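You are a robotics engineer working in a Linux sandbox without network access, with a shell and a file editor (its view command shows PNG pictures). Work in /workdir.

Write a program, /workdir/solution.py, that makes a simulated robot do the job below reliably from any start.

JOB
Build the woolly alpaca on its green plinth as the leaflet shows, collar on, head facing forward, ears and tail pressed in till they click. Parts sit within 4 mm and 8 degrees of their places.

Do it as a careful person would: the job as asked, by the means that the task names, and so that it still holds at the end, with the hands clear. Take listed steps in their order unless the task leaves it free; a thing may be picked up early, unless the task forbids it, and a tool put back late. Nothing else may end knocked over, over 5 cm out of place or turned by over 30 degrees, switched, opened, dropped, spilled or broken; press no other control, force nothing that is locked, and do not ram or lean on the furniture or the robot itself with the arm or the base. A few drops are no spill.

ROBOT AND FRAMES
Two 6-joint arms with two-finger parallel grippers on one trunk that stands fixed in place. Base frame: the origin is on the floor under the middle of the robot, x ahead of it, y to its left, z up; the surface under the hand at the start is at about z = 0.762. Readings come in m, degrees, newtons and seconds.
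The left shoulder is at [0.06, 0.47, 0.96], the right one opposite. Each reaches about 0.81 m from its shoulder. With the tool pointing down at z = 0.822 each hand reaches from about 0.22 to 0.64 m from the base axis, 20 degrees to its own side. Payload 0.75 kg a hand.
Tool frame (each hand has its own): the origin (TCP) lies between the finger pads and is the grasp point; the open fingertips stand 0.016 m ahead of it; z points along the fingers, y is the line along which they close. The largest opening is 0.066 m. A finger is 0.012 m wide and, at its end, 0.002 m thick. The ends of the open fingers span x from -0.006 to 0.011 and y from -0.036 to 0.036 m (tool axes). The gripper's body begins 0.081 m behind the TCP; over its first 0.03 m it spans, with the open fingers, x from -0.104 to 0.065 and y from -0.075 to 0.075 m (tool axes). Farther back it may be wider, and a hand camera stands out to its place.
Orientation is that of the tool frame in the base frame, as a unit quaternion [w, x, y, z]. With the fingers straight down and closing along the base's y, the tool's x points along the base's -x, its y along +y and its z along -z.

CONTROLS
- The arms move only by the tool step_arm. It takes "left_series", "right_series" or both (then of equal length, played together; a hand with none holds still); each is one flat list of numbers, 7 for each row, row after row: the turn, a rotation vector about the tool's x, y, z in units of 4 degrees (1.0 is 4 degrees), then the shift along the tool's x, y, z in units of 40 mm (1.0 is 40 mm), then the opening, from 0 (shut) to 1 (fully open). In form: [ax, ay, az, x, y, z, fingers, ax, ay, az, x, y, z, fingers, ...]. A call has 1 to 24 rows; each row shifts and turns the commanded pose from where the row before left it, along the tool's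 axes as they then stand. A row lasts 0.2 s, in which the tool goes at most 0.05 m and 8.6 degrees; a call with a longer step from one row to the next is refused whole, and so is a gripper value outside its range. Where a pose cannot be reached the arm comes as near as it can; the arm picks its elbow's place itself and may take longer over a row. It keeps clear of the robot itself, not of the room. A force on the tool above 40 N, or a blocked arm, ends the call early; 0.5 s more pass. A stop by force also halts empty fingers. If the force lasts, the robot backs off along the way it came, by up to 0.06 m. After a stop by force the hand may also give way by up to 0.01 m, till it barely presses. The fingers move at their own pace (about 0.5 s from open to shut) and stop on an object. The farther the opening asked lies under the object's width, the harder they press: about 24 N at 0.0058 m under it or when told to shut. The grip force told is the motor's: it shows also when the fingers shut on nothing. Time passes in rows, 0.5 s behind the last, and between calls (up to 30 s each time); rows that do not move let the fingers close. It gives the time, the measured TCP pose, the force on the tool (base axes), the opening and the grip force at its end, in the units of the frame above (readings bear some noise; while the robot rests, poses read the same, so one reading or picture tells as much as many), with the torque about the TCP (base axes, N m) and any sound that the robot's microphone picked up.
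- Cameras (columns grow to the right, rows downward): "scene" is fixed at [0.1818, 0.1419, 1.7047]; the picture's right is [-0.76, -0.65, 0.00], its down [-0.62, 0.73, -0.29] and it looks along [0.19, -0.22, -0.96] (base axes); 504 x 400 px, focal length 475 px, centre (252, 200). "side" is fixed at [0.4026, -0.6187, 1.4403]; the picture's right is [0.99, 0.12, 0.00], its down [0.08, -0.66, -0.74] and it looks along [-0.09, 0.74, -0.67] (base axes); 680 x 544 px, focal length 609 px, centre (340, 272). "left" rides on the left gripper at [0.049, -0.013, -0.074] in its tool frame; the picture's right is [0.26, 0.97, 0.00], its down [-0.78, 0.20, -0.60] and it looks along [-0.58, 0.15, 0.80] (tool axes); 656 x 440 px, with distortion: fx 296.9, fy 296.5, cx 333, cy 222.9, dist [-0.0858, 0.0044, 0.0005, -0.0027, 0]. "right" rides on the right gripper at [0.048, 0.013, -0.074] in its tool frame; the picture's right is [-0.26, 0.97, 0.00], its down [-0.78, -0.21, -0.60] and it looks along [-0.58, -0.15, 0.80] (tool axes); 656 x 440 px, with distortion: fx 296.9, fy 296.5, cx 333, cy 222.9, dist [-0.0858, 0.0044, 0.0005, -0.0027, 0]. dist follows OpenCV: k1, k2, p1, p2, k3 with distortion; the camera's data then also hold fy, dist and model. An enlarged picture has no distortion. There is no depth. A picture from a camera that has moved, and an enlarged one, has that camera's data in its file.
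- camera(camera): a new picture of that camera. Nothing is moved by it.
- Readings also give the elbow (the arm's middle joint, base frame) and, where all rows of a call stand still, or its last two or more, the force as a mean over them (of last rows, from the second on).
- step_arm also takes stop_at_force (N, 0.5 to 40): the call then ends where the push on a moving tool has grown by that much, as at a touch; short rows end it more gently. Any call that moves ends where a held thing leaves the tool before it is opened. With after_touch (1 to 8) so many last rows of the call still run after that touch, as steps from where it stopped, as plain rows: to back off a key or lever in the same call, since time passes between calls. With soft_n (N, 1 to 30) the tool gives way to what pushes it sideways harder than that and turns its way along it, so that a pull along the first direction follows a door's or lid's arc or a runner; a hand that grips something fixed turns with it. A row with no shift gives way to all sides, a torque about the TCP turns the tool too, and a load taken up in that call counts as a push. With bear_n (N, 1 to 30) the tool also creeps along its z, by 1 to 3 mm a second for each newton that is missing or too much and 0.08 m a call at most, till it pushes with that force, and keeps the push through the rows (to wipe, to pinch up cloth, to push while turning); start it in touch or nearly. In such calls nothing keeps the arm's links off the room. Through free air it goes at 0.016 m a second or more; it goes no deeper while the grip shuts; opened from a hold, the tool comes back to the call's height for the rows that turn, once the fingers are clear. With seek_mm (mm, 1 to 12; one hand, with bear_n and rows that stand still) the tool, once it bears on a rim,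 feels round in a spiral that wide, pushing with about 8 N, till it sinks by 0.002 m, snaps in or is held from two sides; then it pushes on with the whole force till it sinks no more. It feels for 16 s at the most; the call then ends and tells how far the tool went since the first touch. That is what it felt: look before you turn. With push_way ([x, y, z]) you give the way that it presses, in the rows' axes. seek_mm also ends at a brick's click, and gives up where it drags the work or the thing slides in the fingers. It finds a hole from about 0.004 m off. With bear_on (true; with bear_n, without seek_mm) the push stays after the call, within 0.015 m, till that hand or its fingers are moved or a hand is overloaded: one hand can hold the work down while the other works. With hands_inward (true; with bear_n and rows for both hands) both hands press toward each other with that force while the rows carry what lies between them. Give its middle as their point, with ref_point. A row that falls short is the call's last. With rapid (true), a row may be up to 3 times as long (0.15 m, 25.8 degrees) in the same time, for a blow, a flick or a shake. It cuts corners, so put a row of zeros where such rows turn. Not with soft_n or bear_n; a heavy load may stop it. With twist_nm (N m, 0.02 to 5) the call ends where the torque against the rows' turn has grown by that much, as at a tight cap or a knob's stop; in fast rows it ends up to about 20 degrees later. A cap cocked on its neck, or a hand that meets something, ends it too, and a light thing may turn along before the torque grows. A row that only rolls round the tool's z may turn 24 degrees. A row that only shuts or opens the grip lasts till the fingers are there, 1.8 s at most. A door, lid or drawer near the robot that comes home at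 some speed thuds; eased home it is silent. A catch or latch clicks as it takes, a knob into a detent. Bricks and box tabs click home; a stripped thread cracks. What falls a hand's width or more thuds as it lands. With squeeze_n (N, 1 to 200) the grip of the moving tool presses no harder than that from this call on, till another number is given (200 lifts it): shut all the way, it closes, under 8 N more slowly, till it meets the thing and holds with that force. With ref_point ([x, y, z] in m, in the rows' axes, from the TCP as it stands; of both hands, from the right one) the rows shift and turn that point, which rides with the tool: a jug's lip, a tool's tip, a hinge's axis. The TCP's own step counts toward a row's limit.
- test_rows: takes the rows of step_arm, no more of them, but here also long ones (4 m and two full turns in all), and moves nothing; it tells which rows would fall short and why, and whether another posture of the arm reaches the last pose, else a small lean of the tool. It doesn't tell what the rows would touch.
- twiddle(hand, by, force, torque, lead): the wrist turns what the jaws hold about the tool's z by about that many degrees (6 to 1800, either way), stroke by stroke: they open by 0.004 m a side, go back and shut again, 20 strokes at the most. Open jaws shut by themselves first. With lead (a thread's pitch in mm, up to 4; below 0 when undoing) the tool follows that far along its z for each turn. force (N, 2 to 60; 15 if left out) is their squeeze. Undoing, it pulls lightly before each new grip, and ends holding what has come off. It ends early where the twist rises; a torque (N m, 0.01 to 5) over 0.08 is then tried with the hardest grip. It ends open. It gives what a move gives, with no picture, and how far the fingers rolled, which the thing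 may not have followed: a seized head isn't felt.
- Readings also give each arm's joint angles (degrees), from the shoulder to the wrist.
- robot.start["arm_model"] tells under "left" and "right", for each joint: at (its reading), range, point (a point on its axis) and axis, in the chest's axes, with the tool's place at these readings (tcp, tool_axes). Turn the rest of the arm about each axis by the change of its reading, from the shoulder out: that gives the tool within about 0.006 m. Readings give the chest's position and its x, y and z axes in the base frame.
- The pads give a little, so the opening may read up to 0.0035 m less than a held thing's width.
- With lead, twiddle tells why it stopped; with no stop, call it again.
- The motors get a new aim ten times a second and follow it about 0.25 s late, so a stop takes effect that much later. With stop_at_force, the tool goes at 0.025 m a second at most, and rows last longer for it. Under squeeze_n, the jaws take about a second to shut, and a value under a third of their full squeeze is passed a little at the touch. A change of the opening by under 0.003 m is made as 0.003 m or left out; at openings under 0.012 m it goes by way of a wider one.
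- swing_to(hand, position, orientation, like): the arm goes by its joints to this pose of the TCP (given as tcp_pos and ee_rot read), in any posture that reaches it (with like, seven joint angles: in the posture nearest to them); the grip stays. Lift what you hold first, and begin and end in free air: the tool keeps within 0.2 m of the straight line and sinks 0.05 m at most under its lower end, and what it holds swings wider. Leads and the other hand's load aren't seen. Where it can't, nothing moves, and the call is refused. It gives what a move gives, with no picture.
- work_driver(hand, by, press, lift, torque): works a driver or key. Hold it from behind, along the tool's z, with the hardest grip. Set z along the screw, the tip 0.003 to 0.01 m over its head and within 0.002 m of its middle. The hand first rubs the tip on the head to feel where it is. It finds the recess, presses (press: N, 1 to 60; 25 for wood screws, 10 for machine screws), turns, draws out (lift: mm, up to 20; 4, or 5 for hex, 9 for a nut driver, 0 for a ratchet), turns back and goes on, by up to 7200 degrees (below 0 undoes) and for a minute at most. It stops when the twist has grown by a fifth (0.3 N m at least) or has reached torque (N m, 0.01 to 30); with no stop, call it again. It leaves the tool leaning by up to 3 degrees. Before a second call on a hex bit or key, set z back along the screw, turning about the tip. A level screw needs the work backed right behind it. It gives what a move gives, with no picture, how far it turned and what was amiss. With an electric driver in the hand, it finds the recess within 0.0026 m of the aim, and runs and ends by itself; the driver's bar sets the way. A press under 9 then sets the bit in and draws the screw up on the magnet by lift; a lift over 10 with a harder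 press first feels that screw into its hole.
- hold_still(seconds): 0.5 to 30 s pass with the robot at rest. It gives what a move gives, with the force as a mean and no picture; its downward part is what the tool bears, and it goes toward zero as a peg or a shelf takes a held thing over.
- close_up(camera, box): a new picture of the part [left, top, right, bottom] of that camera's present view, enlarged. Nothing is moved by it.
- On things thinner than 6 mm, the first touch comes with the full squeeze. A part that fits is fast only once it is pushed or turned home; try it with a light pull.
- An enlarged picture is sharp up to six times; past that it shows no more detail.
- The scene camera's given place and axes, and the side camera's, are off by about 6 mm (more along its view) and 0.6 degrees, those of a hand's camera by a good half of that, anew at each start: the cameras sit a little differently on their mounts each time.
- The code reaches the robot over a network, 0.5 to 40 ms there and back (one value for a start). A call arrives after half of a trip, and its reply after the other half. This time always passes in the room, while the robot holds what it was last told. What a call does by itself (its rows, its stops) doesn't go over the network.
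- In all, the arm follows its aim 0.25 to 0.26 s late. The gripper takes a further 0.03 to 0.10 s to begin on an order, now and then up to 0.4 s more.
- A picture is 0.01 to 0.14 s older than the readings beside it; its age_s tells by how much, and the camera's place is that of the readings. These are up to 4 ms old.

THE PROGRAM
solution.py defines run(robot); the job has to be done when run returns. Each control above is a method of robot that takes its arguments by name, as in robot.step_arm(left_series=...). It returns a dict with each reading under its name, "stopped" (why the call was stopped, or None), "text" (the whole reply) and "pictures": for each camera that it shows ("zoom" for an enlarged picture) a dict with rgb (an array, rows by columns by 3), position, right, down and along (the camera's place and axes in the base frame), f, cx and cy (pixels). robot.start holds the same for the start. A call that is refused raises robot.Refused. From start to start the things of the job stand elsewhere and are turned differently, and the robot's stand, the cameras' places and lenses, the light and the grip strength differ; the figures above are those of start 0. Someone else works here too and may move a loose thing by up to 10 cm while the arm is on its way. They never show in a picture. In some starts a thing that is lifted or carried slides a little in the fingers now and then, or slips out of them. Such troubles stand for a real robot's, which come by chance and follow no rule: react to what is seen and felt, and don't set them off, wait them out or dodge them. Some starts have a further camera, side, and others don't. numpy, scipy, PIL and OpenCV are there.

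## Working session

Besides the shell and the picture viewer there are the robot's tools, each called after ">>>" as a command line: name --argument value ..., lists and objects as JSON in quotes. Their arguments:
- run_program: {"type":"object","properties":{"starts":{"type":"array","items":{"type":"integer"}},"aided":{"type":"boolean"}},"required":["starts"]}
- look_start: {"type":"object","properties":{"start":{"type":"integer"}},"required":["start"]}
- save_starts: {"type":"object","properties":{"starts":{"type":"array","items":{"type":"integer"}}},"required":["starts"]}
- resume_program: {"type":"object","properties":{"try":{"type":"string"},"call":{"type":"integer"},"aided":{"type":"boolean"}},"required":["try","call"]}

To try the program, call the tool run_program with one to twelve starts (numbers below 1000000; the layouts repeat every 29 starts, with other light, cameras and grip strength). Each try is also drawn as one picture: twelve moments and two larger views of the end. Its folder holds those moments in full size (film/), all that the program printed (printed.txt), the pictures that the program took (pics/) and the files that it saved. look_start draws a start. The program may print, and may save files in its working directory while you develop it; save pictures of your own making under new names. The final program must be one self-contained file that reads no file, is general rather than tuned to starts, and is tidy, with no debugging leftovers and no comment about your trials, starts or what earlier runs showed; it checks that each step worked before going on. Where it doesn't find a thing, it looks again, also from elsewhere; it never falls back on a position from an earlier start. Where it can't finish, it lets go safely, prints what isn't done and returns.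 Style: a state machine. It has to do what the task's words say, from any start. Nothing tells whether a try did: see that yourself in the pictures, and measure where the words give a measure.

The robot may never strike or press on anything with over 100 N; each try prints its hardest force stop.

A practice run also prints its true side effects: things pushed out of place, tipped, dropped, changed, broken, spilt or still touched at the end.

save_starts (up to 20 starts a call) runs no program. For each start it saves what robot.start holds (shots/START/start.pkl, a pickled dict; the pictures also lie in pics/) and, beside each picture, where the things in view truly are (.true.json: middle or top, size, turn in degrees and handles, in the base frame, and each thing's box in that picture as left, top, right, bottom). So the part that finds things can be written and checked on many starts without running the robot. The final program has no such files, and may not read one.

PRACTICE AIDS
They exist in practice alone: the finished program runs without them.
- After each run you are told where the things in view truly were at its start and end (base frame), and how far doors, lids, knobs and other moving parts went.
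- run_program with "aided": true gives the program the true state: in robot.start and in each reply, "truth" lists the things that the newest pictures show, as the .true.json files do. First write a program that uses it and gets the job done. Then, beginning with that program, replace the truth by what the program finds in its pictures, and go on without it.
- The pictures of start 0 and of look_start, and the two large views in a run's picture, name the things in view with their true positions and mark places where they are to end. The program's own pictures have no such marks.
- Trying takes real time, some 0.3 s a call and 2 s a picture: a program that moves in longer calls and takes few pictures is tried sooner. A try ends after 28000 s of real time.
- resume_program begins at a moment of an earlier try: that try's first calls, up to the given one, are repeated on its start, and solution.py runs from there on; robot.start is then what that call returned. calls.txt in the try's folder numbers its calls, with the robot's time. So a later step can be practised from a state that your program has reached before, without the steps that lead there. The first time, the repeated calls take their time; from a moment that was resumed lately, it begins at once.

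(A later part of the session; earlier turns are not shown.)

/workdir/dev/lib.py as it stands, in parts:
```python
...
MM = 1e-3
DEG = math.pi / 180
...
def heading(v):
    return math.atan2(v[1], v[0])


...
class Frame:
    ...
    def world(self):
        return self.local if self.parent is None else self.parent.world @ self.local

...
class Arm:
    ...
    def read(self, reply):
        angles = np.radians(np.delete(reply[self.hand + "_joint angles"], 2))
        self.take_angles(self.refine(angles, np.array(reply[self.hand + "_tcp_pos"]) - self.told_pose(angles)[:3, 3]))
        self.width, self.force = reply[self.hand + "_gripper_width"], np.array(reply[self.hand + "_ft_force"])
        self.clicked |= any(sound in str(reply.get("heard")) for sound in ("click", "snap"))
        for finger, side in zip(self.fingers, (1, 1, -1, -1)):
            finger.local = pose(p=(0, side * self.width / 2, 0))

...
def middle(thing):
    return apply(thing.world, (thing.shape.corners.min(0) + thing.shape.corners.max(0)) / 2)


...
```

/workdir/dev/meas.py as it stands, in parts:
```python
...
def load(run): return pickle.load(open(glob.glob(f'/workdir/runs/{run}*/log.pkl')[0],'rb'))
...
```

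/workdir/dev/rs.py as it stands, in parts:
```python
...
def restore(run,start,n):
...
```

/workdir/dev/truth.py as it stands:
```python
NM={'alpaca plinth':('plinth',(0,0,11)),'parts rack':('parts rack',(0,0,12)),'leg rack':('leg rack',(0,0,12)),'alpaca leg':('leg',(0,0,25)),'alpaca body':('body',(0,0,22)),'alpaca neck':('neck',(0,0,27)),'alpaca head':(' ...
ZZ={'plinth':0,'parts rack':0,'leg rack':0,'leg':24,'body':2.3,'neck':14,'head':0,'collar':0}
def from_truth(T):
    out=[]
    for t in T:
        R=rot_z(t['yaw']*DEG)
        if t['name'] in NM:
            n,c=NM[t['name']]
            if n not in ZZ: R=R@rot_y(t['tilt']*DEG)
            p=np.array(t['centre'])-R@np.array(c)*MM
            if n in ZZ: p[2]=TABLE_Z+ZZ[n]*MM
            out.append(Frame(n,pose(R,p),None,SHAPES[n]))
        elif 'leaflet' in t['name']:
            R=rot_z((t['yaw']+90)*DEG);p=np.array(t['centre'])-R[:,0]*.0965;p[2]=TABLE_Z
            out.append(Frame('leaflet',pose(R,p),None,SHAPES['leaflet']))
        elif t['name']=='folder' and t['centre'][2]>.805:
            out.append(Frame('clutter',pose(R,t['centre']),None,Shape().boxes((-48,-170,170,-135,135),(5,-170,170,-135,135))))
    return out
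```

```bash
cd /workdir && awk -F'[][]' '$2>=500 && $2<=550' runs/018_start13/trace.txt | cut -c1-220; cat dev/tools.py; cat dev/rs.py; cat dev/sh.py
```

```text
[500]   n 0 [0.4 1.2 0. ] -> [ 0.2 -0.7 -0.4 -0.   0.3 -0.3] F [-2. -2.  5.] h 0.2
[500] == RELEASE
[501] grip 22.40 22.20
[502]   n 0 [0. 0. 7.] -> [-0.4 -0.1  0.9 -0.3  0.2  0. ] F [-0. -0. -3.]
[503]   n 0 [-0.4 -0.1  7. ] -> [ 0.7 -1.   0.4 -0.   0.1 -0.2] F [ 0. -0. -4.]
[504]   n 0 [ 0.7 -1.   1.3] -> [ 0.1 -1.2 -0.9 -0.4  0.3 -0.4] F [-0.  1. -0.]
[505] == CHECK
[507] study [506, 507] *ear=0.95 [-0.5  0.3  0.   0.  -0.  -0. ] [-0.6  0.3  0.5  0.5  0.  -0.1] 0.0s
[507] RESULT ear True [ 0. -0. -0.] 0.00 click True misses 0
[507] == CHOOSE
[507] PLAN ear right to table [323. -59. 768.] tilt 114 open 16 w 11 6.0s
[507] == REACH
[508] travel right [  34.   40.   70.   25.   81. -113.] err [ 0.1 -0.   0.2 -0.1 -0.3 -0. ] 0.3s
[509] study [509] *ear=0.93 [ 0.4 -1.1  0.  -0.   0.  -0.5] 0.0s
[510] == CHOOSE
[510] == SURVEY
[526] study [526] *plinth=0.95 *leg rack=0.89 *parts rack=0.89 *ear=0.60 [ 0.1  0.   0.  -0.  -0.   0. ] [-0.6  1.   0.  -0.  -0.  -0. ] 0.4s
[526] == CHOOSE
[526] PLAN ear right to table [333. -99. 768.] tilt 114 open 16 w 11 8.0s
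[526] == REACH
[527] travel right [  34.   40.   70.   25.   80. -113.] err [-0.  -0.2  0.2 -0.1 -0.1  0.1] 0.1s
[528] study [528] *ear=0.91 [ 0.4 -1.   0.  -0.  -0.   0.1] 0.0s
[529] == CHOOSE
[529] == SURVEY
[544] study [544] *plinth=0.95 *leg rack=0.89 *parts rack=0.89 *ear=0.61 [-0.  0. -0.  0.  0.  0.] [-0.5  1.1  0.   0.   0.  -0.4] 0.4s
[544] == CHOOSE
[544] PLAN ear right to table [ 333. -109.  768.] tilt 114 open 16 w 11 6.4s
[544] == REACH
[545] travel right [  34.   40.   70.   25.   80. -113.] err [ 0.   0.2 -0.4  0.   0.2  0.1] 0.0s
[546] study [546] *ear=0.92 [ 0.5 -1.   0.   0.   0.   0.3] 0.1s
[547] == CHOOSE
[547] == SURVEY
import pickle,time,os,copyreg,json,traceback,resource
np.set_printoptions(precision=2,suppress=True,linewidth=200)
U=np.repeat([MM,DEG],3)
class Log:
    def __init__(s,robot): s.r=robot;s.start=robot.start;s.Refused=robot.Refused;s.n=0;s.L=[];s.f=open('trace.txt','w');s.clock=0;s.truth=[]
    def __getattr__(s,n):
        def f(**k):
            try: r=getattr(s.r,n)(**k)
            except s.Refused as e: note('REFUSED',n,e);raise
            s.n+=1;s.clock=r.get('clock',s.clock)
            for p in r.get('pictures',{}).values(): p['call']=s.n
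            s.L.append((n,k,{a:b for a,b in r.items() if a not in('pictures','text')}))
            if r.get('heard') or r.get('stopped'): note('REPLY',r.get('heard'),r.get('stopped'))
            s.truth=r.get('truth',[]) or s.truth
            return r
        return f
LOG=None
def note(*a):
    print('[%d]'%LOG.n,*[('%.2f'%x if isinstance(x,float) else x) for x in a],file=LOG.f,flush=True)
def draw(shot,things,blockers):
    im=shot.rgb[:,:,::-1].copy();S=Solids(blockers)
    for t in things:
        if not len(t.shape.edges): continue
        s=edge_samples(shot,t,S,6,150)
        if not len(s.points): continue
        for a,c in zip(shot.project(apply(t.world,s.points))[0],s.cues): cv2.circle(im,tuple(int(x*16) for x in a),12,[(255,255,0),(255,0,255),(0,255,255)][c],-1,cv2.LINE_AA,4)
    return im
def snapshot(w,shots,targets):
    frames=list(dict.fromkeys([f for t in w.kit+w.blockers()+list(w.belief.slots) for f in t.chain()]));ix={f:i for i,f in enumerate(frames)}
    return dict(frames=[(f.name,ix.get(f.parent),f.local,getattr(f,'reading',None),getattr(f,'errors',None),w.belief.slots.get(f)) for f in frames],cov=w.belief.covariance.copy(),
      shots=[(s.lens,ix[s.camera],cv2.imencode('.jpg',s.rgb[:,:,::-1],[1,97,cv2.IMWRITE_JPEG_SAMPLING_FACTOR,cv2.IMWRITE_JPEG_SAMPLING_FACTOR_444])[1]) for s in shots],targets=[ix[t] for t in targets],kit=[ix[t] for t in w.kit],lost=[ix[t] for t in w.lost],
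      clutter=[t.shape.pieces[0].facets for t in w.clutter],arms=[dict(tool=ix[a.tool],camera=ix[a.camera],linkage=ix[a.linkage],shoulder=ix[a.shoulder],width=a.width,held=ix.get(a.held)) for a in w.arms],overhead=ix[w.overhead],truth=LOG.truth)
def hook(cls,name):
    def deco(f):
        g=getattr(cls,name);setattr(cls,name,lambda *a,**k: f(g,*a,**k))
    return deco
@hook(Workplace,'study')
def _(g,self,shots,targets=()):
    os.makedirs('ov',exist_ok=True);n=shots[0].lens['call'];f='ov/%04d.pkl'%n
    if not os.path.exists(f): pickle.dump(snapshot(self,shots,targets),open(f,'wb'))
    before={t:t.world for t in targets};t0=time.process_time();sc=g(self,shots,targets)
    note('study',[s.lens['call'] for s in shots],' '.join('%s%s=%.2f'%('*'*(t in targets),t.name,v) for t,v in sc.items() if t in targets or v<.55),*[(twist_between(before[t],t.world)/U).round(1) for t in targets[-2:]],'%.1fs'%(time.process_time()-t0))
    for s in shots: cv2.imwrite('ov/%04d.jpg'%s.lens['call'],draw(s,self.things,self.blockers()),[1,85])
    return sc
@hook(Workplace,'locate')
def _(g,self,shot,thing,rests,least):
    r=g(self,shot,thing,rests,least);note('locate',thing.name,len(rests),float(r),thing not in self.lost,(apply(thing.world,hub(thing))/MM).round(),'tilt %.0f'%(angle_between(thing.world[:3,2],UP)/DEG));return r
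@hook(Workplace,'lock_on')
def _(g,self,arm,shot,things):
    os.makedirs('ov',exist_ok=True);n=shot.lens['call'];pickle.dump(snapshot(self,[shot],[]),open('ov/%04d.pkl'%n,'wb'))
    r=g(self,arm,shot,things);note('lock',r,np.degrees(arm.linkage.errors).round(1));return r
@hook(Workplace,'locate_in_socket')
def _(g,self,shot,part): g(self,shot,part);note('socket',part.name,part not in self.lost)
@hook(Arm,'settle')
def _(g,self,goal,point,tolerance,*a,**k):
    n=LOG.n;m=self.miss(goal,point);r=g(self,goal,point,tolerance,*a,**k);note('settle',r,LOG.n-n,(m/U).round(1)[:3],'->',(self.miss(goal,point)/U).round(1));return r
@hook(Arm,'nudge')
def _(g,self,goal,point,push=None):
    m=self.miss(goal,point);b=self.angles;c=self.drive.command;tr=self.drive.trim;g(self,goal,point,push);NUD.append((LOG.n,self.hand,push,b,c,tr,STEP[0],self.angles,self.force))
    note('  n',push,(m/U).round(1)[:3],'->',(self.miss(goal,point)/U).round(1),'F',self.force.round(),*(['h %.1f'%(JOB.height()/MM)] if JOB.holding else []))
NUD=[];STEP=[0]
@hook(Drive,'best_step')
def _(g,*a): STEP[0]=g(*a);return STEP[0]
@hook(Arm,'grip')
def _(g,self,o): g(self,o);note('grip',o/MM,self.width/MM)
@hook(Workplace,'travel')
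def _(g,self,arm,goal):
    t=time.process_time();g(self,arm,goal);note('travel',arm.hand,np.degrees(goal).round(),'err',np.degrees(arm.angles-goal).round(1),'%.1fs'%(time.process_time()-t))
for _s in State:
    if _s is not State.DONE:
        @hook(Job,_s.name.lower())
        def _(g,self,_s=_s):
            global JOB
            JOB=self;t=time.process_time();note('==',_s.name)
            try: r=g(self)
            except Halted as e: note('HALTED',e);raise
            if r is State.REACH: note('PLAN',self.part.name,self.arm.hand,'to',self.setting.seat.name,(self.setting.seat.local[:3,3]/MM).round(),'tilt %.0f open %.0f w %.0f'%(math.copysign(math.acos(-self.grasp.hold.pose[2,2])/DEG,-self.grasp.hold.pose[2,0]),self.grasp.opening/MM,self.grasp.hold.width),'%.1fs'%(time.process_time()-t))
            if _s is State.CHECK and self.setting.seat.base is not TABLE: o,a=offset_from(self.setting.seat,self.part);note('RESULT',self.part.name,self.part in self.seated,(o/MM).round(1),a/DEG,'click',self.arm.clicked,'misses',self.misses)
            return r
def run(robot):
    global LOG
    LOG=Log(robot);t=time.time()
    try: Job(LOG).run()
    except Exception: note('CRASH',traceback.format_exc());raise
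    finally: pickle.dump(NUD,open('nud.pkl','wb'));pickle.dump(LOG.L,open('log.pkl','wb'));note('END wall',time.time()-t,'cpu',time.process_time(),'clock',LOG.clock,'MB',resource.getrusage(0).ru_maxrss//1000)
exec(open('/workdir/dev/meas.py').read());exec(open('/workdir/dev/truth.py').read());import time
U=np.repeat([MM,DEG],3)
class R0:
    Refused=Exception
    def __init__(s,n): s.start=pickle.load(open(f'/workdir/shots/{n%29}/start.pkl','rb'))
def restore(run,start,n):
    d=pickle.load(open(f'/workdir/runs/{run:03d}_start{start}/ov/{n:04d}.pkl','rb'));job=Job(R0(start));w=job.place
    F={}
    for i,t in zip(d['kit'],w.kit): F[i]=t
    for a,arm in zip(d['arms'],w.arms):
        for k in ('tool','camera','linkage','shoulder'): F[a[k]]=getattr(arm,k)
    F[d['overhead']]=w.overhead
    w.belief.slots={};w.belief.covariance=d['cov'].copy()
    for i,(name,par,local,reading,errors,slot) in enumerate(d['frames']):
        if i not in F: continue
        f=F[i];f.local=local;f.parent=F.get(par) if par is not None else None
        if reading is not None: f.reading,f.errors=reading,errors
        if slot is not None: w.belief.slots[f]=slot
    for a,arm in zip(d['arms'],w.arms):
        arm.set_angles(arm.angles);arm.width=arm.opening=a['width'];arm.held=F.get(a['held'])
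        for finger,side in zip(arm.fingers,(1,1,-1,-1)): finger.local=pose(p=(0,side*arm.width/2,0))
    w.lost={F[i] for i in d['lost']};w.calibrated=set(w.arms)
    for c in d['clutter']:
        s=Shape();s.pieces.append(convex_piece(c.reshape(-1,3)));w.clutter.append(Frame('clutter',shape=s))
    shots=[Shot(dict(l,rgb=cv2.imdecode(j,1)[:,:,::-1]),F[c]) for l,c,j in d['shots']]
    for t in w.kit:
        if t.parent is not None and t.parent.name not in('tool','leg rack'):
            name,base,holes=[s for s in STEPS if s[0]==t.name][0]
            job.seated[t]=min(seats_on(name,t.parent,holes),key=lambda s:norm((s.local-t.local).ravel()*np.tile([1,1,1,100],4)))
    job.truth=d['truth']
    return job,w,shots,[F[i] for i in d['targets']]
def ov(w,shot,sc=1,crop=False): return overlay(shot,[t for t in w.things if len(t.shape.edges)],w.blockers(),sc,crop)
def snaps(run,start): return [int(f[-8:-4]) for f in sorted(glob.glob(f'/workdir/runs/{run:03d}_start{start}/ov/*.pkl'))]
import sys,glob,cv2,numpy as np,os
def sheet(ims,cols,w=500,h=400,out='/workdir/m.png',labels=None):
    T=[]
    for k,i in enumerate(ims):
        s=min(w/i.shape[1],h/i.shape[0]);i=cv2.resize(i,None,fx=s,fy=s,interpolation=cv2.INTER_AREA if s<1 else cv2.INTER_CUBIC)[:h,:w]
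        t=np.zeros((h,w,3),np.uint8);t[:i.shape[0],:i.shape[1]]=i
        if labels: cv2.putText(t,str(labels[k]),(3,13),0,0.5,(0,255,255),1,cv2.LINE_AA)
        T.append(t)
    while len(T)%cols:T.append(T[0]*0)
    cv2.imwrite(out,np.vstack([np.hstack(T[r:r+cols]) for r in range(0,len(T),cols)]))
# usage: sh.py 014_start4:375,376 014_start19:...
ims=[];L=[]
if os.path.exists("/workdir/m.png"): os.remove("/workdir/m.png")
for a in sys.argv[1:]:
    d,ns=a.split(':');r,s=d.split('_')
    for n in ns.split(','):
        ims.append(cv2.imread(f'/workdir/runs/{int(r):03d}_start{s}/ov/{int(n):04d}.jpg'));L.append(s+':'+n)
c=1 if len(ims)==1 else 2 if len(ims)<=4 else 3
w={1:1100,2:656,3:500}[c]
sheet(ims,c,w,int(w*.68),labels=L)
```

```bash
cd /workdir && cat src/d_arm.py
```

```text
# ----------------------------------------------------------------------------------------------
# The arms
# ----------------------------------------------------------------------------------------------

UPPER_ARM, FOREARM, WRIST_TO_TCP = np.array([0.05955, 0.0, 0.3]), 0.3, 0.1997
LOWEST = np.radians([-175, -104, 2, -175, -105, -175])
HIGHEST = np.radians([175, 70, 178, 175, 126, 175])
DOWN = np.diag([-1.0, 1.0, -1.0])
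FULL_OPENING = 0.066
FINGERTIP = np.array([3.5, 0.0, 16.0]) * MM

STIFFNESS = np.array([60.0, 330.0, 220.0, 80.0, 100.0, 12.0])
UNMODELLED = spread(0.5, 0.13)


def finger_shapes(side):
    slices = [(16, -1.5, 8.7, 0, 1.6), (-30, -21.5, 17, 3.7, 24.5), (-47, -29, 28, 5, 27.5), (-69, -22, 16, 6, 26)]
    slices = [(z, x0, x1, side * y0, side * y1) for z, x0, x1, y0, y1 in slices]
    return Shape().boxes(*slices[:2]), Shape().boxes(*slices[1:])


def palm_shape(side):
    blocks = [(-94, -69, -22, 16, -76, 76), (-200, -90, -36, 24, -30, 30), (-140, -92, -120, -66, -23, 23),
              (-140, -116, -66, -36, -20, 20), (-100, -78, 16, 62, 13 * side - 13, 13 * side + 13)]
    shape = Shape()
    for low, high, *span in blocks:
        shape.boxes((low, *span), (high, *span))
    return shape


FINGER_SHAPES = {side: finger_shapes(side) for side in (1, -1)}
FOREARM_SHAPE = Shape().boxes((-25, -25, 25, -38, 38), (150, -25, 25, -38, 38)).boxes(
    (150, -36, 36, -40, 40), (322, -36, 36, -40, 40))
UPPER_ARM_SHAPE = Shape().boxes((0, -25, 25, -50, 50), (310, -25, 70, -45, 45))


class Linkage(Frame):
    """From an arm's shoulder to its TCP. Its unknowns are the errors of the six joint readings."""

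    def __init__(self, side, shoulder):
        super().__init__("linkage", parent=shoulder)
        self.side, self.reading, self.errors = side, np.zeros(6), np.zeros(6)

    def links(self, angles):
        """The upper arm's, forearm's and TCP's poses from the shoulder, and the joints' axes."""
        a, b, c, d, e, f = angles
        upper = rot_z(self.side * a) @ rot_y(b)
        fore = upper @ rot_y(c)
        rolled = fore @ rot_z(self.side * d)
        tool = rolled @ rot_y(e) @ rot_z(self.side * f)
        elbow = upper @ UPPER_ARM
        tcp = elbow + FOREARM * fore[:, 2] + WRIST_TO_TCP * tool[:, 2]
        axes = self.side * UP, upper[:, 1], upper[:, 1], self.side * fore[:, 2], rolled[:, 1], self.side * tool[:, 2]
        return pose(upper), pose(rolled, elbow), pose(tool, tcp), np.array(axes)

    def tcp(self, angles):
        return self.links(angles)[2]

    def jacobian(self, angles):
        """The TCP's twist for each joint, in the shoulder's axes."""
        _, fore, tool, axes = self.links(angles)
        pivots = np.array([(0, 0, 0), (0, 0, 0), fore[:3, 3]] + [tool[:3, 3] - WRIST_TO_TCP * tool[:3, 2]] * 3)
        return np.vstack([np.cross(axes, tool[:3, 3] - pivots).T, axes.T])

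    def solutions(self, T):
        """The joint angles, elbow up, that put the TCP at T from the shoulder."""
        wrist = T[:3, 3] - WRIST_TO_TCP * T[:3, 2]
        upper, kink = norm(UPPER_ARM), math.atan2(UPPER_ARM[0], UPPER_ARM[2])
        cosine = (wrist @ wrist - upper ** 2 - FOREARM ** 2) / (2 * upper * FOREARM)
        if abs(cosine) > 1:
            return []
        bend, waist = math.acos(cosine), heading(wrist)
        lean = (math.atan2(math.hypot(wrist[0], wrist[1]), wrist[2]) - kink
                - math.atan2(FOREARM * math.sin(bend), upper + FOREARM * cosine))
        M = (rot_z(waist) @ rot_y(lean + bend + kink)).T @ T[:3, :3]
        pitch = math.atan2(math.hypot(M[0, 2], M[1, 2]), M[2, 2])
        return [np.array([self.side * waist, lean, bend + kink, self.side * math.atan2(k * M[1, 2], k * M[0, 2]),
                          k * pitch, self.side * math.atan2(k * M[2, 1], -k * M[2, 0])]) for k in (1, -1)]

    def state(self):
        return self.errors

    def displace(self, state, change):
        self.errors = state + change
        self.local = self.tcp(self.reading + self.errors)

    def change_from(self, state):
        return self.errors - state

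    def lever(self, point):
        return super().lever(point) @ self.jacobian(self.reading + self.errors)


class Drive:
    """How the joints trail their commands: they sag under the arm's weight, and turn only once the command has
    crossed a slack that friction leaves. What the commands are truly off by is learnt from every free move."""

    def __init__(self, linkage):
        self.linkage, self.trim = linkage, np.zeros(12)
        self.covariance = np.diag(np.radians([0] * 6 + [0.06] * 6 + [0.03, 0.1, 0.06, 0.03, 0.04, 0.03]) ** 2)
        self.command = None

    def lose_track(self, angles):
        self.command = angles - self.lag(angles)[0]
        self.covariance[:6] = self.covariance[:, :6] = 0
        self.covariance[:6, :6] = spread(5, 0.8, self.linkage.tcp(angles)[:3, 3])

    def lag(self, angles):
        """The joints' sag, and half their slack."""
        _, fore, tool, axes = self.linkage.links(angles)
        elbow, wrist = fore[:3, 3], tool[:3, 3] - WRIST_TO_TCP * tool[:3, 2]
        hand = wrist + 0.1 * tool[:3, 2]
        levers = elbow + wrist + hand, wrist + hand - 2 * elbow, hand - wrist, hand - wrist
        loads = np.array([0, *(cross(UP, lever) @ axis for lever, axis in zip(levers, axes[1:])), 0])
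        sag = loads * (0, 0.89, 0.68, 4.6, 2.6, 0)
        slack = 0.117, max(0.315 + 0.45 * loads[1], 0.4), 0.39, 0.106, 0.175, 0.1
        return np.radians(sag) + self.trim[:6], np.maximum(np.radians(slack) + self.trim[6:], 0.03 * DEG)

    def lead(self, angles, ways):
        """The command under which joints that turn these ways (1, -1, or 0 for still) read these angles."""
        sag, slack = self.lag(angles)
        return angles - sag + ways * slack

    def urge(self, angles, ways):
        """The further lead for joints that stick, so that they already trail these ways by more than their slack."""
        sag, slack = self.lag(angles)
        return ways * np.clip(ways * (self.command + sag - angles) - slack - 0.1 * DEG, 0, 0.5 * DEG)

    def scatter(self, angles):
        """The covariance of what each move adds to the joints' aim by chance."""
        back = np.linalg.pinv(self.linkage.jacobian(angles), 0.01)
        return back @ spread(0.6, 0.13) @ back.T + np.diag(np.radians([0.05, 0.08, 0.1, 0.05, 0.05, 0.05]) ** 2)

    def best_step(self, angles, lever, wanted):
        """The joints' step that brings lever @ step nearest to what is wanted; joints left still add no scatter."""
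        scatter, best = 0.6 * self.scatter(angles), (math.inf, None)
        for free in map(np.array, itertools.product((0, 1), repeat=6)):
            used = lever * free
            step = np.linalg.solve(used.T @ used + 1e-3 * np.eye(6), used.T @ wanted)
            cost = norm(used @ step - wanted) ** 2 + np.trace(used @ scatter @ used.T)
            best = min(best, (cost, step), key=lambda pair: pair[0])
        return best[1]

    def learn(self, angles, ways, travel):
        """Takes in where a free move, travel radians long, has ended, with the joints last turning these ways."""
        self.covariance[6:12, 6:12] += np.eye(6) * (0.01 * DEG) ** 2 * (1 + min(travel / DEG, 60))
        sag, slack = self.lag(angles)
        behind = self.command + sag - angles
        ways = np.where((ways == 0) & (np.abs(behind) > slack), np.sign(behind), ways)
        offset = np.eye(6)
        offset[:3, 3:] = -skew(self.linkage.tcp(angles)[:3, 3])
        offset = np.linalg.pinv(self.linkage.jacobian(angles), 0.01) @ offset
        turned = ways != 0
        H, surprise = np.hstack([offset, np.eye(6), -np.diag(ways)])[turned], (ways * slack - behind)[turned]
        S = H @ self.covariance @ H.T + self.scatter(angles)[np.ix_(turned, turned)]
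        S += np.diag(np.maximum(surprise ** 2 - 5 * np.diag(S), 0))
        gain = self.covariance @ H.T @ np.linalg.inv(S)
        self.covariance -= gain @ S @ gain.T
        self.command, self.trim = self.command + offset @ gain[:6] @ surprise, self.trim + gain[6:] @ surprise


class Halted(Exception):
    """A move was cut short, or there is no way to make it."""


def camera_pose(picture):
    left, _, right = np.linalg.svd(np.array([picture["right"], picture["down"], picture["along"]]).T)
    return pose(left @ right, picture["position"])


class Arm:
    """One arm: where it truly is, what it was told, and how to get it somewhere despite its friction."""

    def __init__(self, robot, hand, belief):
        self.robot, self.hand, self.belief = robot, hand, belief
        side = 1 if hand == "right" else -1
        self.origin = np.array([0.06, -0.47 * side, 0.96])
        self.shoulder = Frame("shoulder", pose(p=self.origin))
        self.linkage = Linkage(side, self.shoulder)
        self.tool = Frame("tool", parent=self.linkage, shape=palm_shape(side))
        self.fingers = [Frame("finger", parent=self.tool, shape=s) for k in (1, -1) for s in FINGER_SHAPES[k]]
        self.upper = Frame("upper arm", parent=self.shoulder, shape=UPPER_ARM_SHAPE)
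        self.fore = Frame("forearm", parent=self.shoulder, shape=FOREARM_SHAPE)
        self.limbs = [self.tool, self.upper, self.fore] + self.fingers
        belief.restart(self.shoulder, spread(2.5, (0.35, 0.35, 0.05)))
        belief.restart(self.linkage, np.diag(np.radians([1.2, 0.7, 0.7, 2.2, 1.4, 1.8]) ** 2))
        belief.restart(self.tool, UNMODELLED)
        self.width = self.opening = FULL_OPENING
        self.force, self.held, self.clicked = np.zeros(3), None, False
        self.read(robot.start)
        self.drive = Drive(self.linkage)
        self.drive.lose_track(self.angles)
        self.lens = {k: v for k, v in robot.start["pictures"][hand].items() if k != "rgb"}
        self.size = robot.start["pictures"][hand]["rgb"].shape[1::-1]
        self.mount = inverse(self.told_pose(self.angles)) @ camera_pose(self.lens)
        self.camera = Frame(hand, self.mount, self.tool)
        along = np.concatenate([self.mount[:3, 2] * 5 * MM, np.zeros(3)])
        belief.restart(self.camera, spread(2.5, 0.4) + np.outer(along, along))

    @property
    def angles(self):
        return self.linkage.reading

    def told_pose(self, angles):
        return shifted(self.linkage.tcp(angles), self.origin)

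    def pose_at(self, angles):
        """Where the tool truly is when the joints read these angles."""
        return self.shoulder.local @ self.linkage.tcp(angles + self.linkage.errors) @ self.tool.local

    def postures(self, T):
        """The readings, within the joints' ranges, that put the tool truly at T."""
        local = inverse(self.shoulder.local) @ T @ inverse(self.tool.local)
        found = [q - self.linkage.errors for q in self.linkage.solutions(local)]
        return [q for q in found if (q > LOWEST + 2.5 * DEG).all() and (q < HIGHEST - 2.5 * DEG).all()]

    def posture_near(self, T, angles):
        """The readings for T that continue from the angles, or None."""
        found = [q for q in self.postures(T) if np.abs(q - angles).max() < 70 * DEG]
        return min(found, key=lambda q: norm(q - angles), default=None)

    def refine(self, angles, twist):
        """Rounded angles, made to agree with a finer reading of the TCP's position or pose."""
        jacobian = self.linkage.jacobian(angles)[:len(twist)]
        noise = np.diag(np.array([0.05 * MM] * 3 + [0.02 * DEG] * 3)[:len(twist)] / (0.05 * DEG)) ** 2
        return angles + jacobian.T @ np.linalg.solve(jacobian @ jacobian.T + noise, twist)

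    def take_angles(self, angles):
        keep = math.exp(-norm(angles - self.angles) / (50 * DEG))
        self.belief.fade(self.tool, keep, (1.005 - keep ** 2) * UNMODELLED)
        self.tool.local = nudged(np.eye(4), keep * twist_between(np.eye(4), self.tool.local))
        self.set_angles(angles)

    def set_angles(self, angles):
        self.linkage.reading = angles
        self.linkage.displace(self.linkage.errors, 0)
        self.upper.local, self.fore.local = self.linkage.links(angles + self.linkage.errors)[:2]

    def read(self, reply):
        angles = np.radians(np.delete(reply[self.hand + "_joint angles"], 2))
        self.take_angles(self.refine(angles, np.array(reply[self.hand + "_tcp_pos"]) - self.told_pose(angles)[:3, 3]))
        self.width, self.force = reply[self.hand + "_gripper_width"], np.array(reply[self.hand + "_ft_force"])
        self.clicked |= any(sound in str(reply.get("heard")) for sound in ("click", "snap"))
        for finger, side in zip(self.fingers, (1, 1, -1, -1)):
            finger.local = pose(p=(0, side * self.width / 2, 0))

    def read_picture(self, picture):
        told = camera_pose(picture) @ inverse(self.mount)
        self.take_angles(self.refine(self.angles, twist_between(self.told_pose(self.angles), told)))

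    def send(self, commands):
        """Plays the joint commands, each in as few rows as it can take."""
        rows, reached = [], []
        for start, end in zip([self.drive.command] + commands, commands):
            twist = twist_between(self.linkage.tcp(start), self.linkage.tcp(end))
            length = max(norm(twist[:3]) / 0.047, norm(twist[3:]) / (8.1 * DEG), np.abs(end - start).max() / (14 * DEG))
            steps = np.linspace(start, end, 2 + int(length))
            poses = [self.linkage.tcp(q) for q in steps]
            rows += [[*(rot_log(A[:3, :3].T @ B[:3, :3]) / (4 * DEG)), *(apply(inverse(A), B[:3, 3]) / 0.04),
                      self.opening / FULL_OPENING] for A, B in zip(poses, poses[1:])]
            reached += list(steps[1:])
        for k in range(0, len(rows), 24):
            reply = self.robot.step_arm(**{self.hand + "_series": [float(v) for row in rows[k:k + 24] for v in row]})
            self.read(reply)
            last = reached[k:k + 24][-1]
            self.drive.command = min([last] + self.linkage.solutions(self.linkage.tcp(last)),
                                     key=lambda q: norm(q - self.angles))
            if reply["stopped"] or any("out of reach" in key for key in reply):
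                self.drive.lose_track(self.angles)
                raise Halted(reply["stopped"] or "out of reach")

    def pace(self, corners, speed):
        """Readings along the corners, speed metres apart at the most, easing off toward the end."""
        dense = np.vstack([np.linspace(a, b, 2 + int(np.abs(b - a).max() / (4 * DEG)))[:-1]
                           for a, b in zip(corners, corners[1:])] + [corners[-1]])
        poses = [self.linkage.tcp(q) for q in dense]
        twists = np.array([twist_between(A, B) for A, B in zip(poses, poses[1:])])
        effort = np.max([np.linalg.norm(twists[:, :3], axis=1) / speed,
                         np.linalg.norm(twists[:, 3:], axis=1) / (7.6 * DEG),
                         np.abs(np.diff(dense, axis=0)).max(1) / (10 * DEG)], axis=0)
        marks = np.concatenate([[0], np.cumsum(effort + 1e-9)])
        steps = [0.0, 0.5] + [1.0] * max(math.ceil(marks[-1] - 1.4), 0) + [0.6, 0.3]
        when = np.cumsum(steps) * marks[-1] / sum(steps)
        return np.array([np.interp(when, marks, column) for column in dense.T]).T

    def follow(self, path, speed=0.044):
        """Goes through free air along the path of readings."""
        points = self.pace([self.angles] + path, speed)
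        steps = np.diff(points, axis=0)
        ways = np.sign(steps) * (np.abs(steps) > 0.01 * DEG)
        self.send([self.drive.lead(points[0], 0.7 * ways[0])] + list(map(self.drive.lead, points[1:], ways)))
        steady = (ways[-1] == ways[-2]) & (np.abs(points[-1] - points[-3]) > 0.4 * DEG)
        self.drive.learn(self.angles, ways[-1] * steady, norm(points[-1] - points[0]))

    def line(self, shift, speed=0.03):
        """Carries the tool straight by the shift, as far as the arm reaches."""
        path, T = [self.angles], self.tool.world
        for share in np.linspace(0, 1, 2 + int(norm(shift) / 0.02))[1:]:
            angles = self.posture_near(shifted(T, share * shift), path[-1])
            if angles is None:
                break
            path.append(angles)
        self.follow(path, speed)

    def grip(self, opening):
        self.opening = min(opening, FULL_OPENING)
        self.send([self.drive.command])

    def miss(self, goal, point):
        """The twist about the point (tool frame) that would take the tool to the goal."""
        return np.concatenate([apply(goal, point) - apply(self.tool.world, point),
                               twist_between(self.tool.world, goal)[3:]])

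    def nudge(self, goal, point, push=None):
        """One short move of the point (tool frame) toward its place. Where it may touch something, push is given:
        with how many newtons it is to press down besides, or zero."""
        before, miss = self.angles, self.miss(goal, point)
        jacobian = self.linkage.lever(apply(self.tool.world, point))
        weights = 1 / np.array([0.5 * MM, 0.5 * MM, 0.8 * MM, 0.6 * DEG, 0.6 * DEG, 0.8 * DEG])
        step = self.drive.best_step(before, weights[:, None] * jacobian, weights * miss)
        if norm(step) > 3 * DEG:
            target = self.posture_near(goal, before)
            if target is None:
                raise Halted("out of reach")
            step = target - before
        more = -push * jacobian[2] / STIFFNESS if push else self.drive.urge(before, np.sign(step))
        self.send([self.drive.lead(before + step, np.sign(step)) + more])
        if push is None:
            moved = self.angles - before
            self.drive.learn(self.angles, np.sign(moved) * (np.abs(moved) > 0.1 * DEG), norm(moved))

    def settle(self, goal, point, tolerance, stride=0.012, tries=8, push=None):
        """Brings the point (tool frame) to its place, sinking by at most stride a move; tells if it got there."""
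        for _ in range(tries + int(max(-self.miss(goal, point)[2], 0) / stride)):
            miss = self.miss(goal, point)
            if norm(miss[:2]) < tolerance and abs(miss[2]) < 1.5 * tolerance and norm(miss[3:]) < 1.2 * DEG:
                return True
            sink = stride if norm(miss[:2]) < max(4 * tolerance, 3 * MM) else 0
            self.nudge(shifted(goal, max(-miss[2] - sink, 0) * UP), point, push)
            if min(sink, -miss[2]) > 7 * MM and self.miss(goal, point)[2] - miss[2] < 1.5 * MM:
                raise Halted("something is in the way")
        return norm(self.miss(goal, point)[:3]) < 2.5 * tolerance

    def rise(self, height, stride):
        """Draws the fingertips straight up in short moves, out of what they may touch."""
        start = self.tool.world
        for _ in range(3 + int(height / stride)):
            risen = -self.miss(start, FINGERTIP)[2]
            if risen > height - MM:
                break
            self.nudge(shifted(start, min(risen + stride, height) * UP), FINGERTIP, 0)
```

```bash
cd /workdir && awk -F'[][]' '$2>=40 && $2<=78' runs/018_start20/trace.txt | grep -v "  n " | cut -c1-220; awk -F'[][]' '$2>=485 && $2<=510' runs/018_start20/trace.txt | grep -v "  n " | cut -c1-220;  awk -F'[][]' '$2>=550 && $2<=600' runs/018_start20/trace.txt | grep -v "  n " | cut -c1-220
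```

```text
[40] == CHOOSE
[40] == FORESEE
[40] == EXAMINE
[41] travel right [42. 51. 42.  5. 89. -0.] err [-0.1  0.4 -0.8  0.2  0.3 -0.2] 0.0s
[42] study [42] *ear=0.66 [ 0.9 -0.7 -0.   0.   0.   2.4] 0.4s
[42] == CHOOSE
[42] == FORESEE
[42] PLAN ear left to table [350.  74. 768.] tilt -84 open 62 w 40 18.1s
[42] == REACH
[44] travel left [ 44.  61.  45.  40.  54. -70.] err [ 0.1 -0.3  0.8  0.2 -0.4  0. ] 0.1s
[45] study [45] *ear=0.84 [ 0.3  0.7  0.   0.  -0.  -0.3] 0.1s
[49] settle True 4 [  3.2   2.  -30.2] -> [-0.  -0.1  1.5 -0.1 -0.2 -0.5]
[50] study [50] *ear=0.75 [-0.2 -0.1  0.   0.   0.  -0.2] 0.1s
[51] settle True 1 [ 0.3  0.2 -5.1] -> [-0.8 -0.5  0.3 -0.4  0.  -0.4]
[53] settle True 2 [-0.8 -0.5 -5.7] -> [ 0.6  0.2 -1.   0.   0.1  0. ]
[53] == TAKE
[54] grip 0.00 0.00
[55] grip 62.00 61.60
[55] == RECOVER
[59] == SURVEY
[74] study [74] *plinth=0.94 *body=0.91 *leg rack=0.79 *parts rack=0.87 *head=0.94 *collar=0.85 *neck=0.82 *tail=0.67 *ear=0.76 *ear=0.67 [ 0.4 -1.   0.   0.   0.   1.4] [ 14.9 -18.7   0.    0.   -0.  -13. ] 1.7s
[74] == CHOOSE
[74] == FORESEE
[74] PLAN ear right to table [350.  73. 768.] tilt 60 open 16 w 11 19.0s
[74] == REACH
[75] travel right [ 54.  49.  64. -31.  67. -82.] err [ 0.1 -0.   0.   0.1  0.   0.1] 0.0s
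[76] study [76] *ear=0.77 [ 0.2 -1.4  0.  -0.   0.   0.1] 0.1s
[77] == CHOOSE
[77] == FORESEE
[77] == CHOOSE
[77] PLAN leg left to leg [-40. -13.  22.] tilt 30 open 36 w 14 0.7s
[77] == REACH
[78] travel left [ 23.  36.  77.  23.  44. -48.] err [-0.  -0.   0.2  0.  -0.2  0.1] 0.0s
[485] grip 44.00 44.20
[488] == CHECK
[490] study [489, 490] *plinth=0.88 *head=0.94 [ 0.2  0.1  0.  -0.  -0.  -0. ] [ 0.5  0.5 -0.3 -1.7  0.2 -0.1] 0.1s
[490] RESULT head True [ 0.3 -0.3 -0.3] 1.66 click False misses 0
[490] == CHOOSE
[490] PLAN ear right to ear [ -5. -10.  32.] tilt 82 open 34 w 12 1.4s
[490] == REACH
[491] travel right [ 39.  23. 109.   5.  42. 163.] err [ 0.1 -0.1  0.1  0.2 -0.2 -0.3] 0.0s
[492] study [492] *ear=0.15 [ 5.  -9.5  0.  -0.  -0.   8.6] 0.2s
[492] == SURVEY
[508] study [508] *plinth=0.97 *leg rack=0.85 *parts rack=0.88 *ear=0.67 [-0. -0. -0.  0.  0.  0.] [-0.9  0.9  0.   0.   0.  -1.8] 0.4s
[508] socket ear False
[508] locate ear 3 0.76 True [ 364. -119.  768.] tilt 90
[508] == CHOOSE
[508] PLAN ear right to ear [ -5. -10.  32.] tilt 68 open 34 w 12 1.2s
[508] == REACH
[510] travel right [  50.   23.  113.   -5.   22. -165.] err [-0.1  0.1 -0.2  0.7  0.2 -0.9] 0.0s
[551] == CHECK
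[553] study [552, 553] *ear=0.96 [-0.2  0.2 -0.   0.  -0.   0.2] [-0.4  0.2  0.3  0.9 -0.   0.2] 0.0s
[553] RESULT ear True [-0. -0.  0.] 0.00 click True misses 0
[553] == CHOOSE
[553] == EXAMINE
[554] travel right [39. 51. 42.  5. 90.  0.] err [ 0.1  0.3 -0.4  0.   0.3  0.2] 0.0s
[555] study [555] plinth=0.48 *ear=0.75 [ 0.4 -1.6  0.  -0.   0.   2.5] 0.2s
[555] == CHOOSE
[555] == SURVEY
[571] study [571] *plinth=0.97 *leg rack=0.87 *parts rack=0.88 *ear=0.70 [-0. -0. -0.  0.  0.  0.] [0.2 2.1 0.  0.  0.  0.7] 0.3s
[571] == CHOOSE
[571] == EXAMINE
[572] travel right [39. 51. 42.  5. 90.  0.] err [-0.  -0.4  0.8  0.1 -0.4 -0.2] 0.0s
[573] study [573] *ear=0.75 [-0.4 -2.1  0.   0.   0.  -0.6] 0.2s
[573] == CHOOSE
[573] == SURVEY
[588] study [588] *plinth=0.98 *leg rack=0.87 *parts rack=0.87 *ear=0.69 [-0. -0. -0.  0.  0.  0.] [ 0.   2.5  0.  -0.  -0.  -0.7] 0.3s
[588] == CHOOSE
[588] == EXAMINE
[589] travel right [39. 51. 42.  5. 90.  0.] err [ 0.2 -0.1  0.2  0.  -0.3  0.3] 0.0s
[590] study [590] *ear=0.75 [ 0.  -2.5  0.   0.   0.   0.6] 0.2s
[590] == CHOOSE
[590] == SURVEY
```

View /workdir/runs/018_start20/film.png

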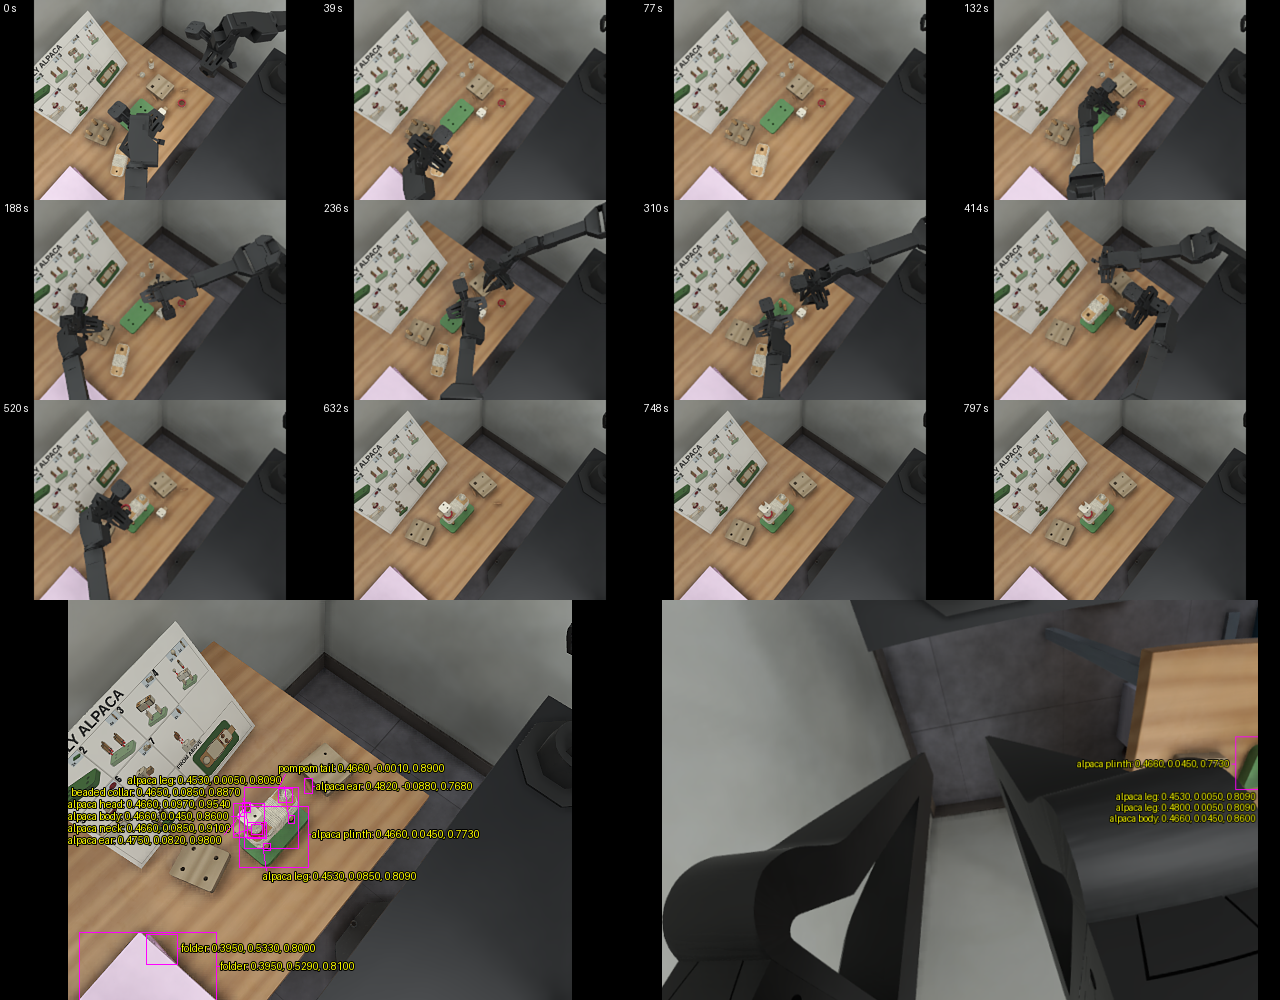

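```bash
cd /workdir && python3 dev/sh.py 18_20:42,45,50,76,555,573
```

```text
(no output)
```

View /workdir/m.png

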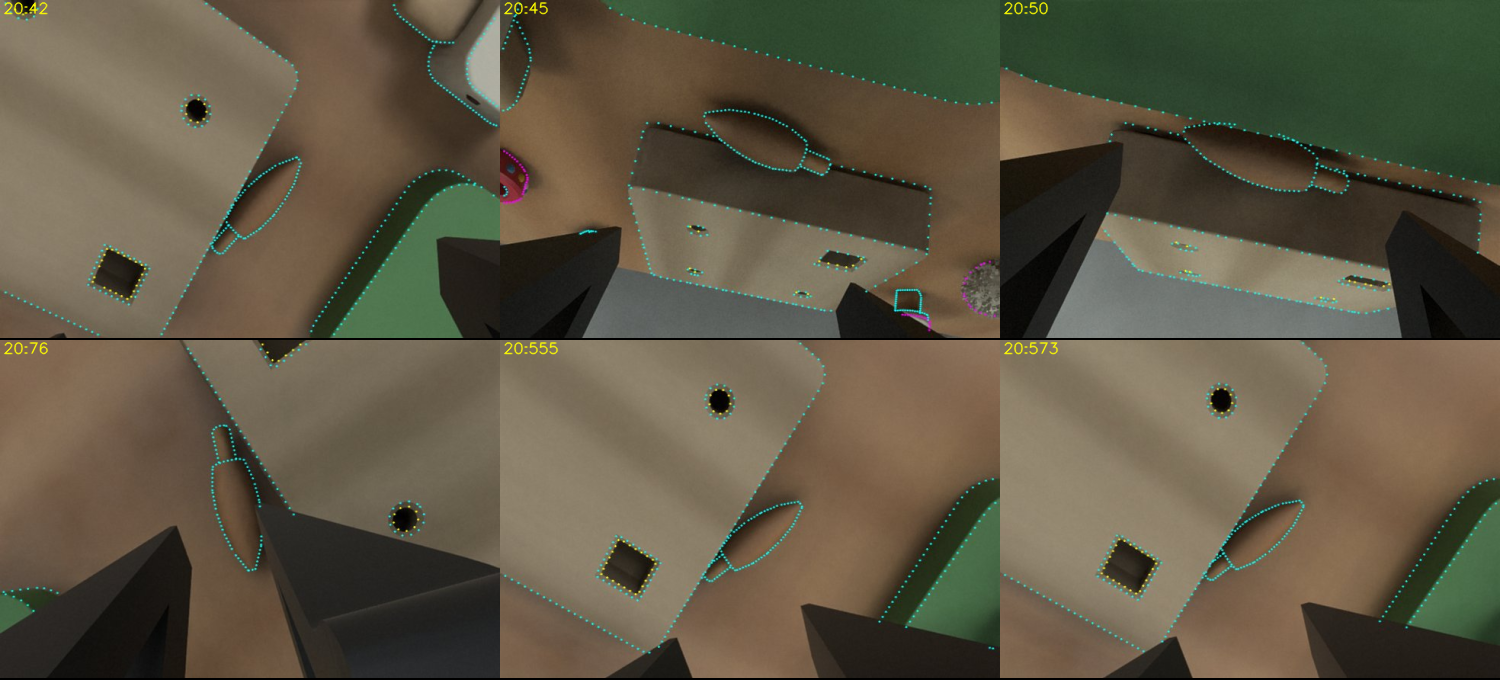

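```bash
cd /workdir && cat dev/truth.py | head -50; cat > /tmp/a.py <<'E'
exec(open('/workdir/dev/rs.py').read())
L=load('018_start20')
last={}
for i,(n,k,r) in enumerate(L):
    for t in r.get('truth',[]) or []:
        if t['name'] in('parts rack','alpaca ear','alpaca plinth') and i<110:
            key=(t['name'],tuple(np.round(t['middle'],3)),round(t.get('turn',0) or 0))
            if key not in last: last[key]=1;print(i+1,key)
E
python3 /tmp/a.py
```

```text
NM={'alpaca plinth':('plinth',(0,0,11)),'parts rack':('parts rack',(0,0,12)),'leg rack':('leg rack',(0,0,12)),'alpaca leg':('leg',(0,0,25)),'alpaca body':('body',(0,0,22)),'alpaca neck':('neck',(0,0,27)),'alpaca head':('head',(10,0,16)),'beaded collar':('collar',(0,0,5.5)),'alpaca ear':('ear',(0,0,10)),'pompom tail':('tail',(0,0,8))}
ZZ={'plinth':0,'parts rack':0,'leg rack':0,'leg':24,'body':2.3,'neck':14,'head':0,'collar':0}
def from_truth(T):
    out=[]
    for t in T:
        R=rot_z(t['yaw']*DEG)
        if t['name'] in NM:
            n,c=NM[t['name']]
            if n not in ZZ: R=R@rot_y(t['tilt']*DEG)
            p=np.array(t['centre'])-R@np.array(c)*MM
            if n in ZZ: p[2]=TABLE_Z+ZZ[n]*MM
            out.append(Frame(n,pose(R,p),None,SHAPES[n]))
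        elif 'leaflet' in t['name']:
            R=rot_z((t['yaw']+90)*DEG);p=np.array(t['centre'])-R[:,0]*.0965;p[2]=TABLE_Z
            out.append(Frame('leaflet',pose(R,p),None,SHAPES['leaflet']))
        elif t['name']=='folder' and t['centre'][2]>.805:
            out.append(Frame('clutter',pose(R,t['centre']),None,Shape().boxes((-48,-170,170,-135,135),(5,-170,170,-135,135))))
    return outTraceback (most recent call last):
  File "/tmp/a.py", line 7, in <module>
    key=(t['name'],tuple(np.round(t['middle'],3)),round(t.get('turn',0) or 0))
                                  ~^^^^^^^^^^
KeyError: 'middle'
```

```bash
cd /workdir && cat > /tmp/a.py <<'E'
exec(open('/workdir/dev/rs.py').read())
L=load('018_start20')
last={}
for i,(n,k,r) in enumerate(L):
    for t in r.get('truth',[]) or []:
        if t['name'] in('parts rack','alpaca ear','alpaca plinth') and i<110:
            key=(t['name'],tuple(np.round(t['centre'],3).tolist()),round(t['yaw']))
            if key not in last: last[key]=1;print(i+1,key)
for n in (42,45,50,74,76,555):
    job,w,shots,tg=restore(18,20,n)
    print(n,[(t.name,(middle(t)/MM).round(1).tolist(),round(heading(t.world[:3,0 if t.name!='ear' else 2])/DEG)) for t in w.kit if t.name in('parts rack','plinth','ear')])
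E
python3 /tmp/a.py
```

```text
1 ('alpaca plinth', (0.465, 0.047, 0.773), -90)
1 ('alpaca ear', (0.383, -0.188, 0.768), -125)
1 ('alpaca ear', (0.466, -0.07, 0.768), 166)
1 ('parts rack', (0.476, -0.125, 0.774), -90)
54 ('alpaca ear', (0.482, -0.088, 0.768), -116)
54 ('parts rack', (0.473, -0.143, 0.774), -97)
42 [('plinth', [467.2, 47.4, 772.8], 90), ('parts rack', [477.6, -125.5, 773.7], -90), ('ear', [384.1, -189.3, 768.2], -125), ('ear', [467.5, -69.0, 768.2], 164)]
45 [('plinth', [467.6, 48.2, 772.8], 90), ('parts rack', [478.0, -124.5, 773.8], -90), ('ear', [384.6, -188.5, 768.2], -125), ('ear', [468.3, -70.1, 768.2], 166)]
50 [('plinth', [468.0, 47.7, 772.8], 90), ('parts rack', [478.3, -125.0, 773.8], -90), ('ear', [384.9, -188.9, 768.2], -125), ('ear', [468.7, -69.3, 768.2], 166)]
74 [('plinth', [467.9, 47.7, 772.8], 90), ('parts rack', [478.3, -124.9, 773.8], -90), ('ear', [384.9, -188.9, 768.2], -125), ('ear', [468.5, -69.3, 768.2], 166)]
76 [('plinth', [467.9, 47.7, 772.8], 90), ('parts rack', [476.1, -142.9, 773.7], -97), ('ear', [385.4, -190.1, 768.2], -124), ('ear', [484.2, -85.9, 768.2], 153)]
555 [('plinth', [468.2, 44.9, 772.8], 90), ('parts rack', [475.6, -143.2, 773.9], -96), ('ear', [477.5, 82.2, 980.6], 90), ('ear', [483.3, -86.7, 768.2], 151)]
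```

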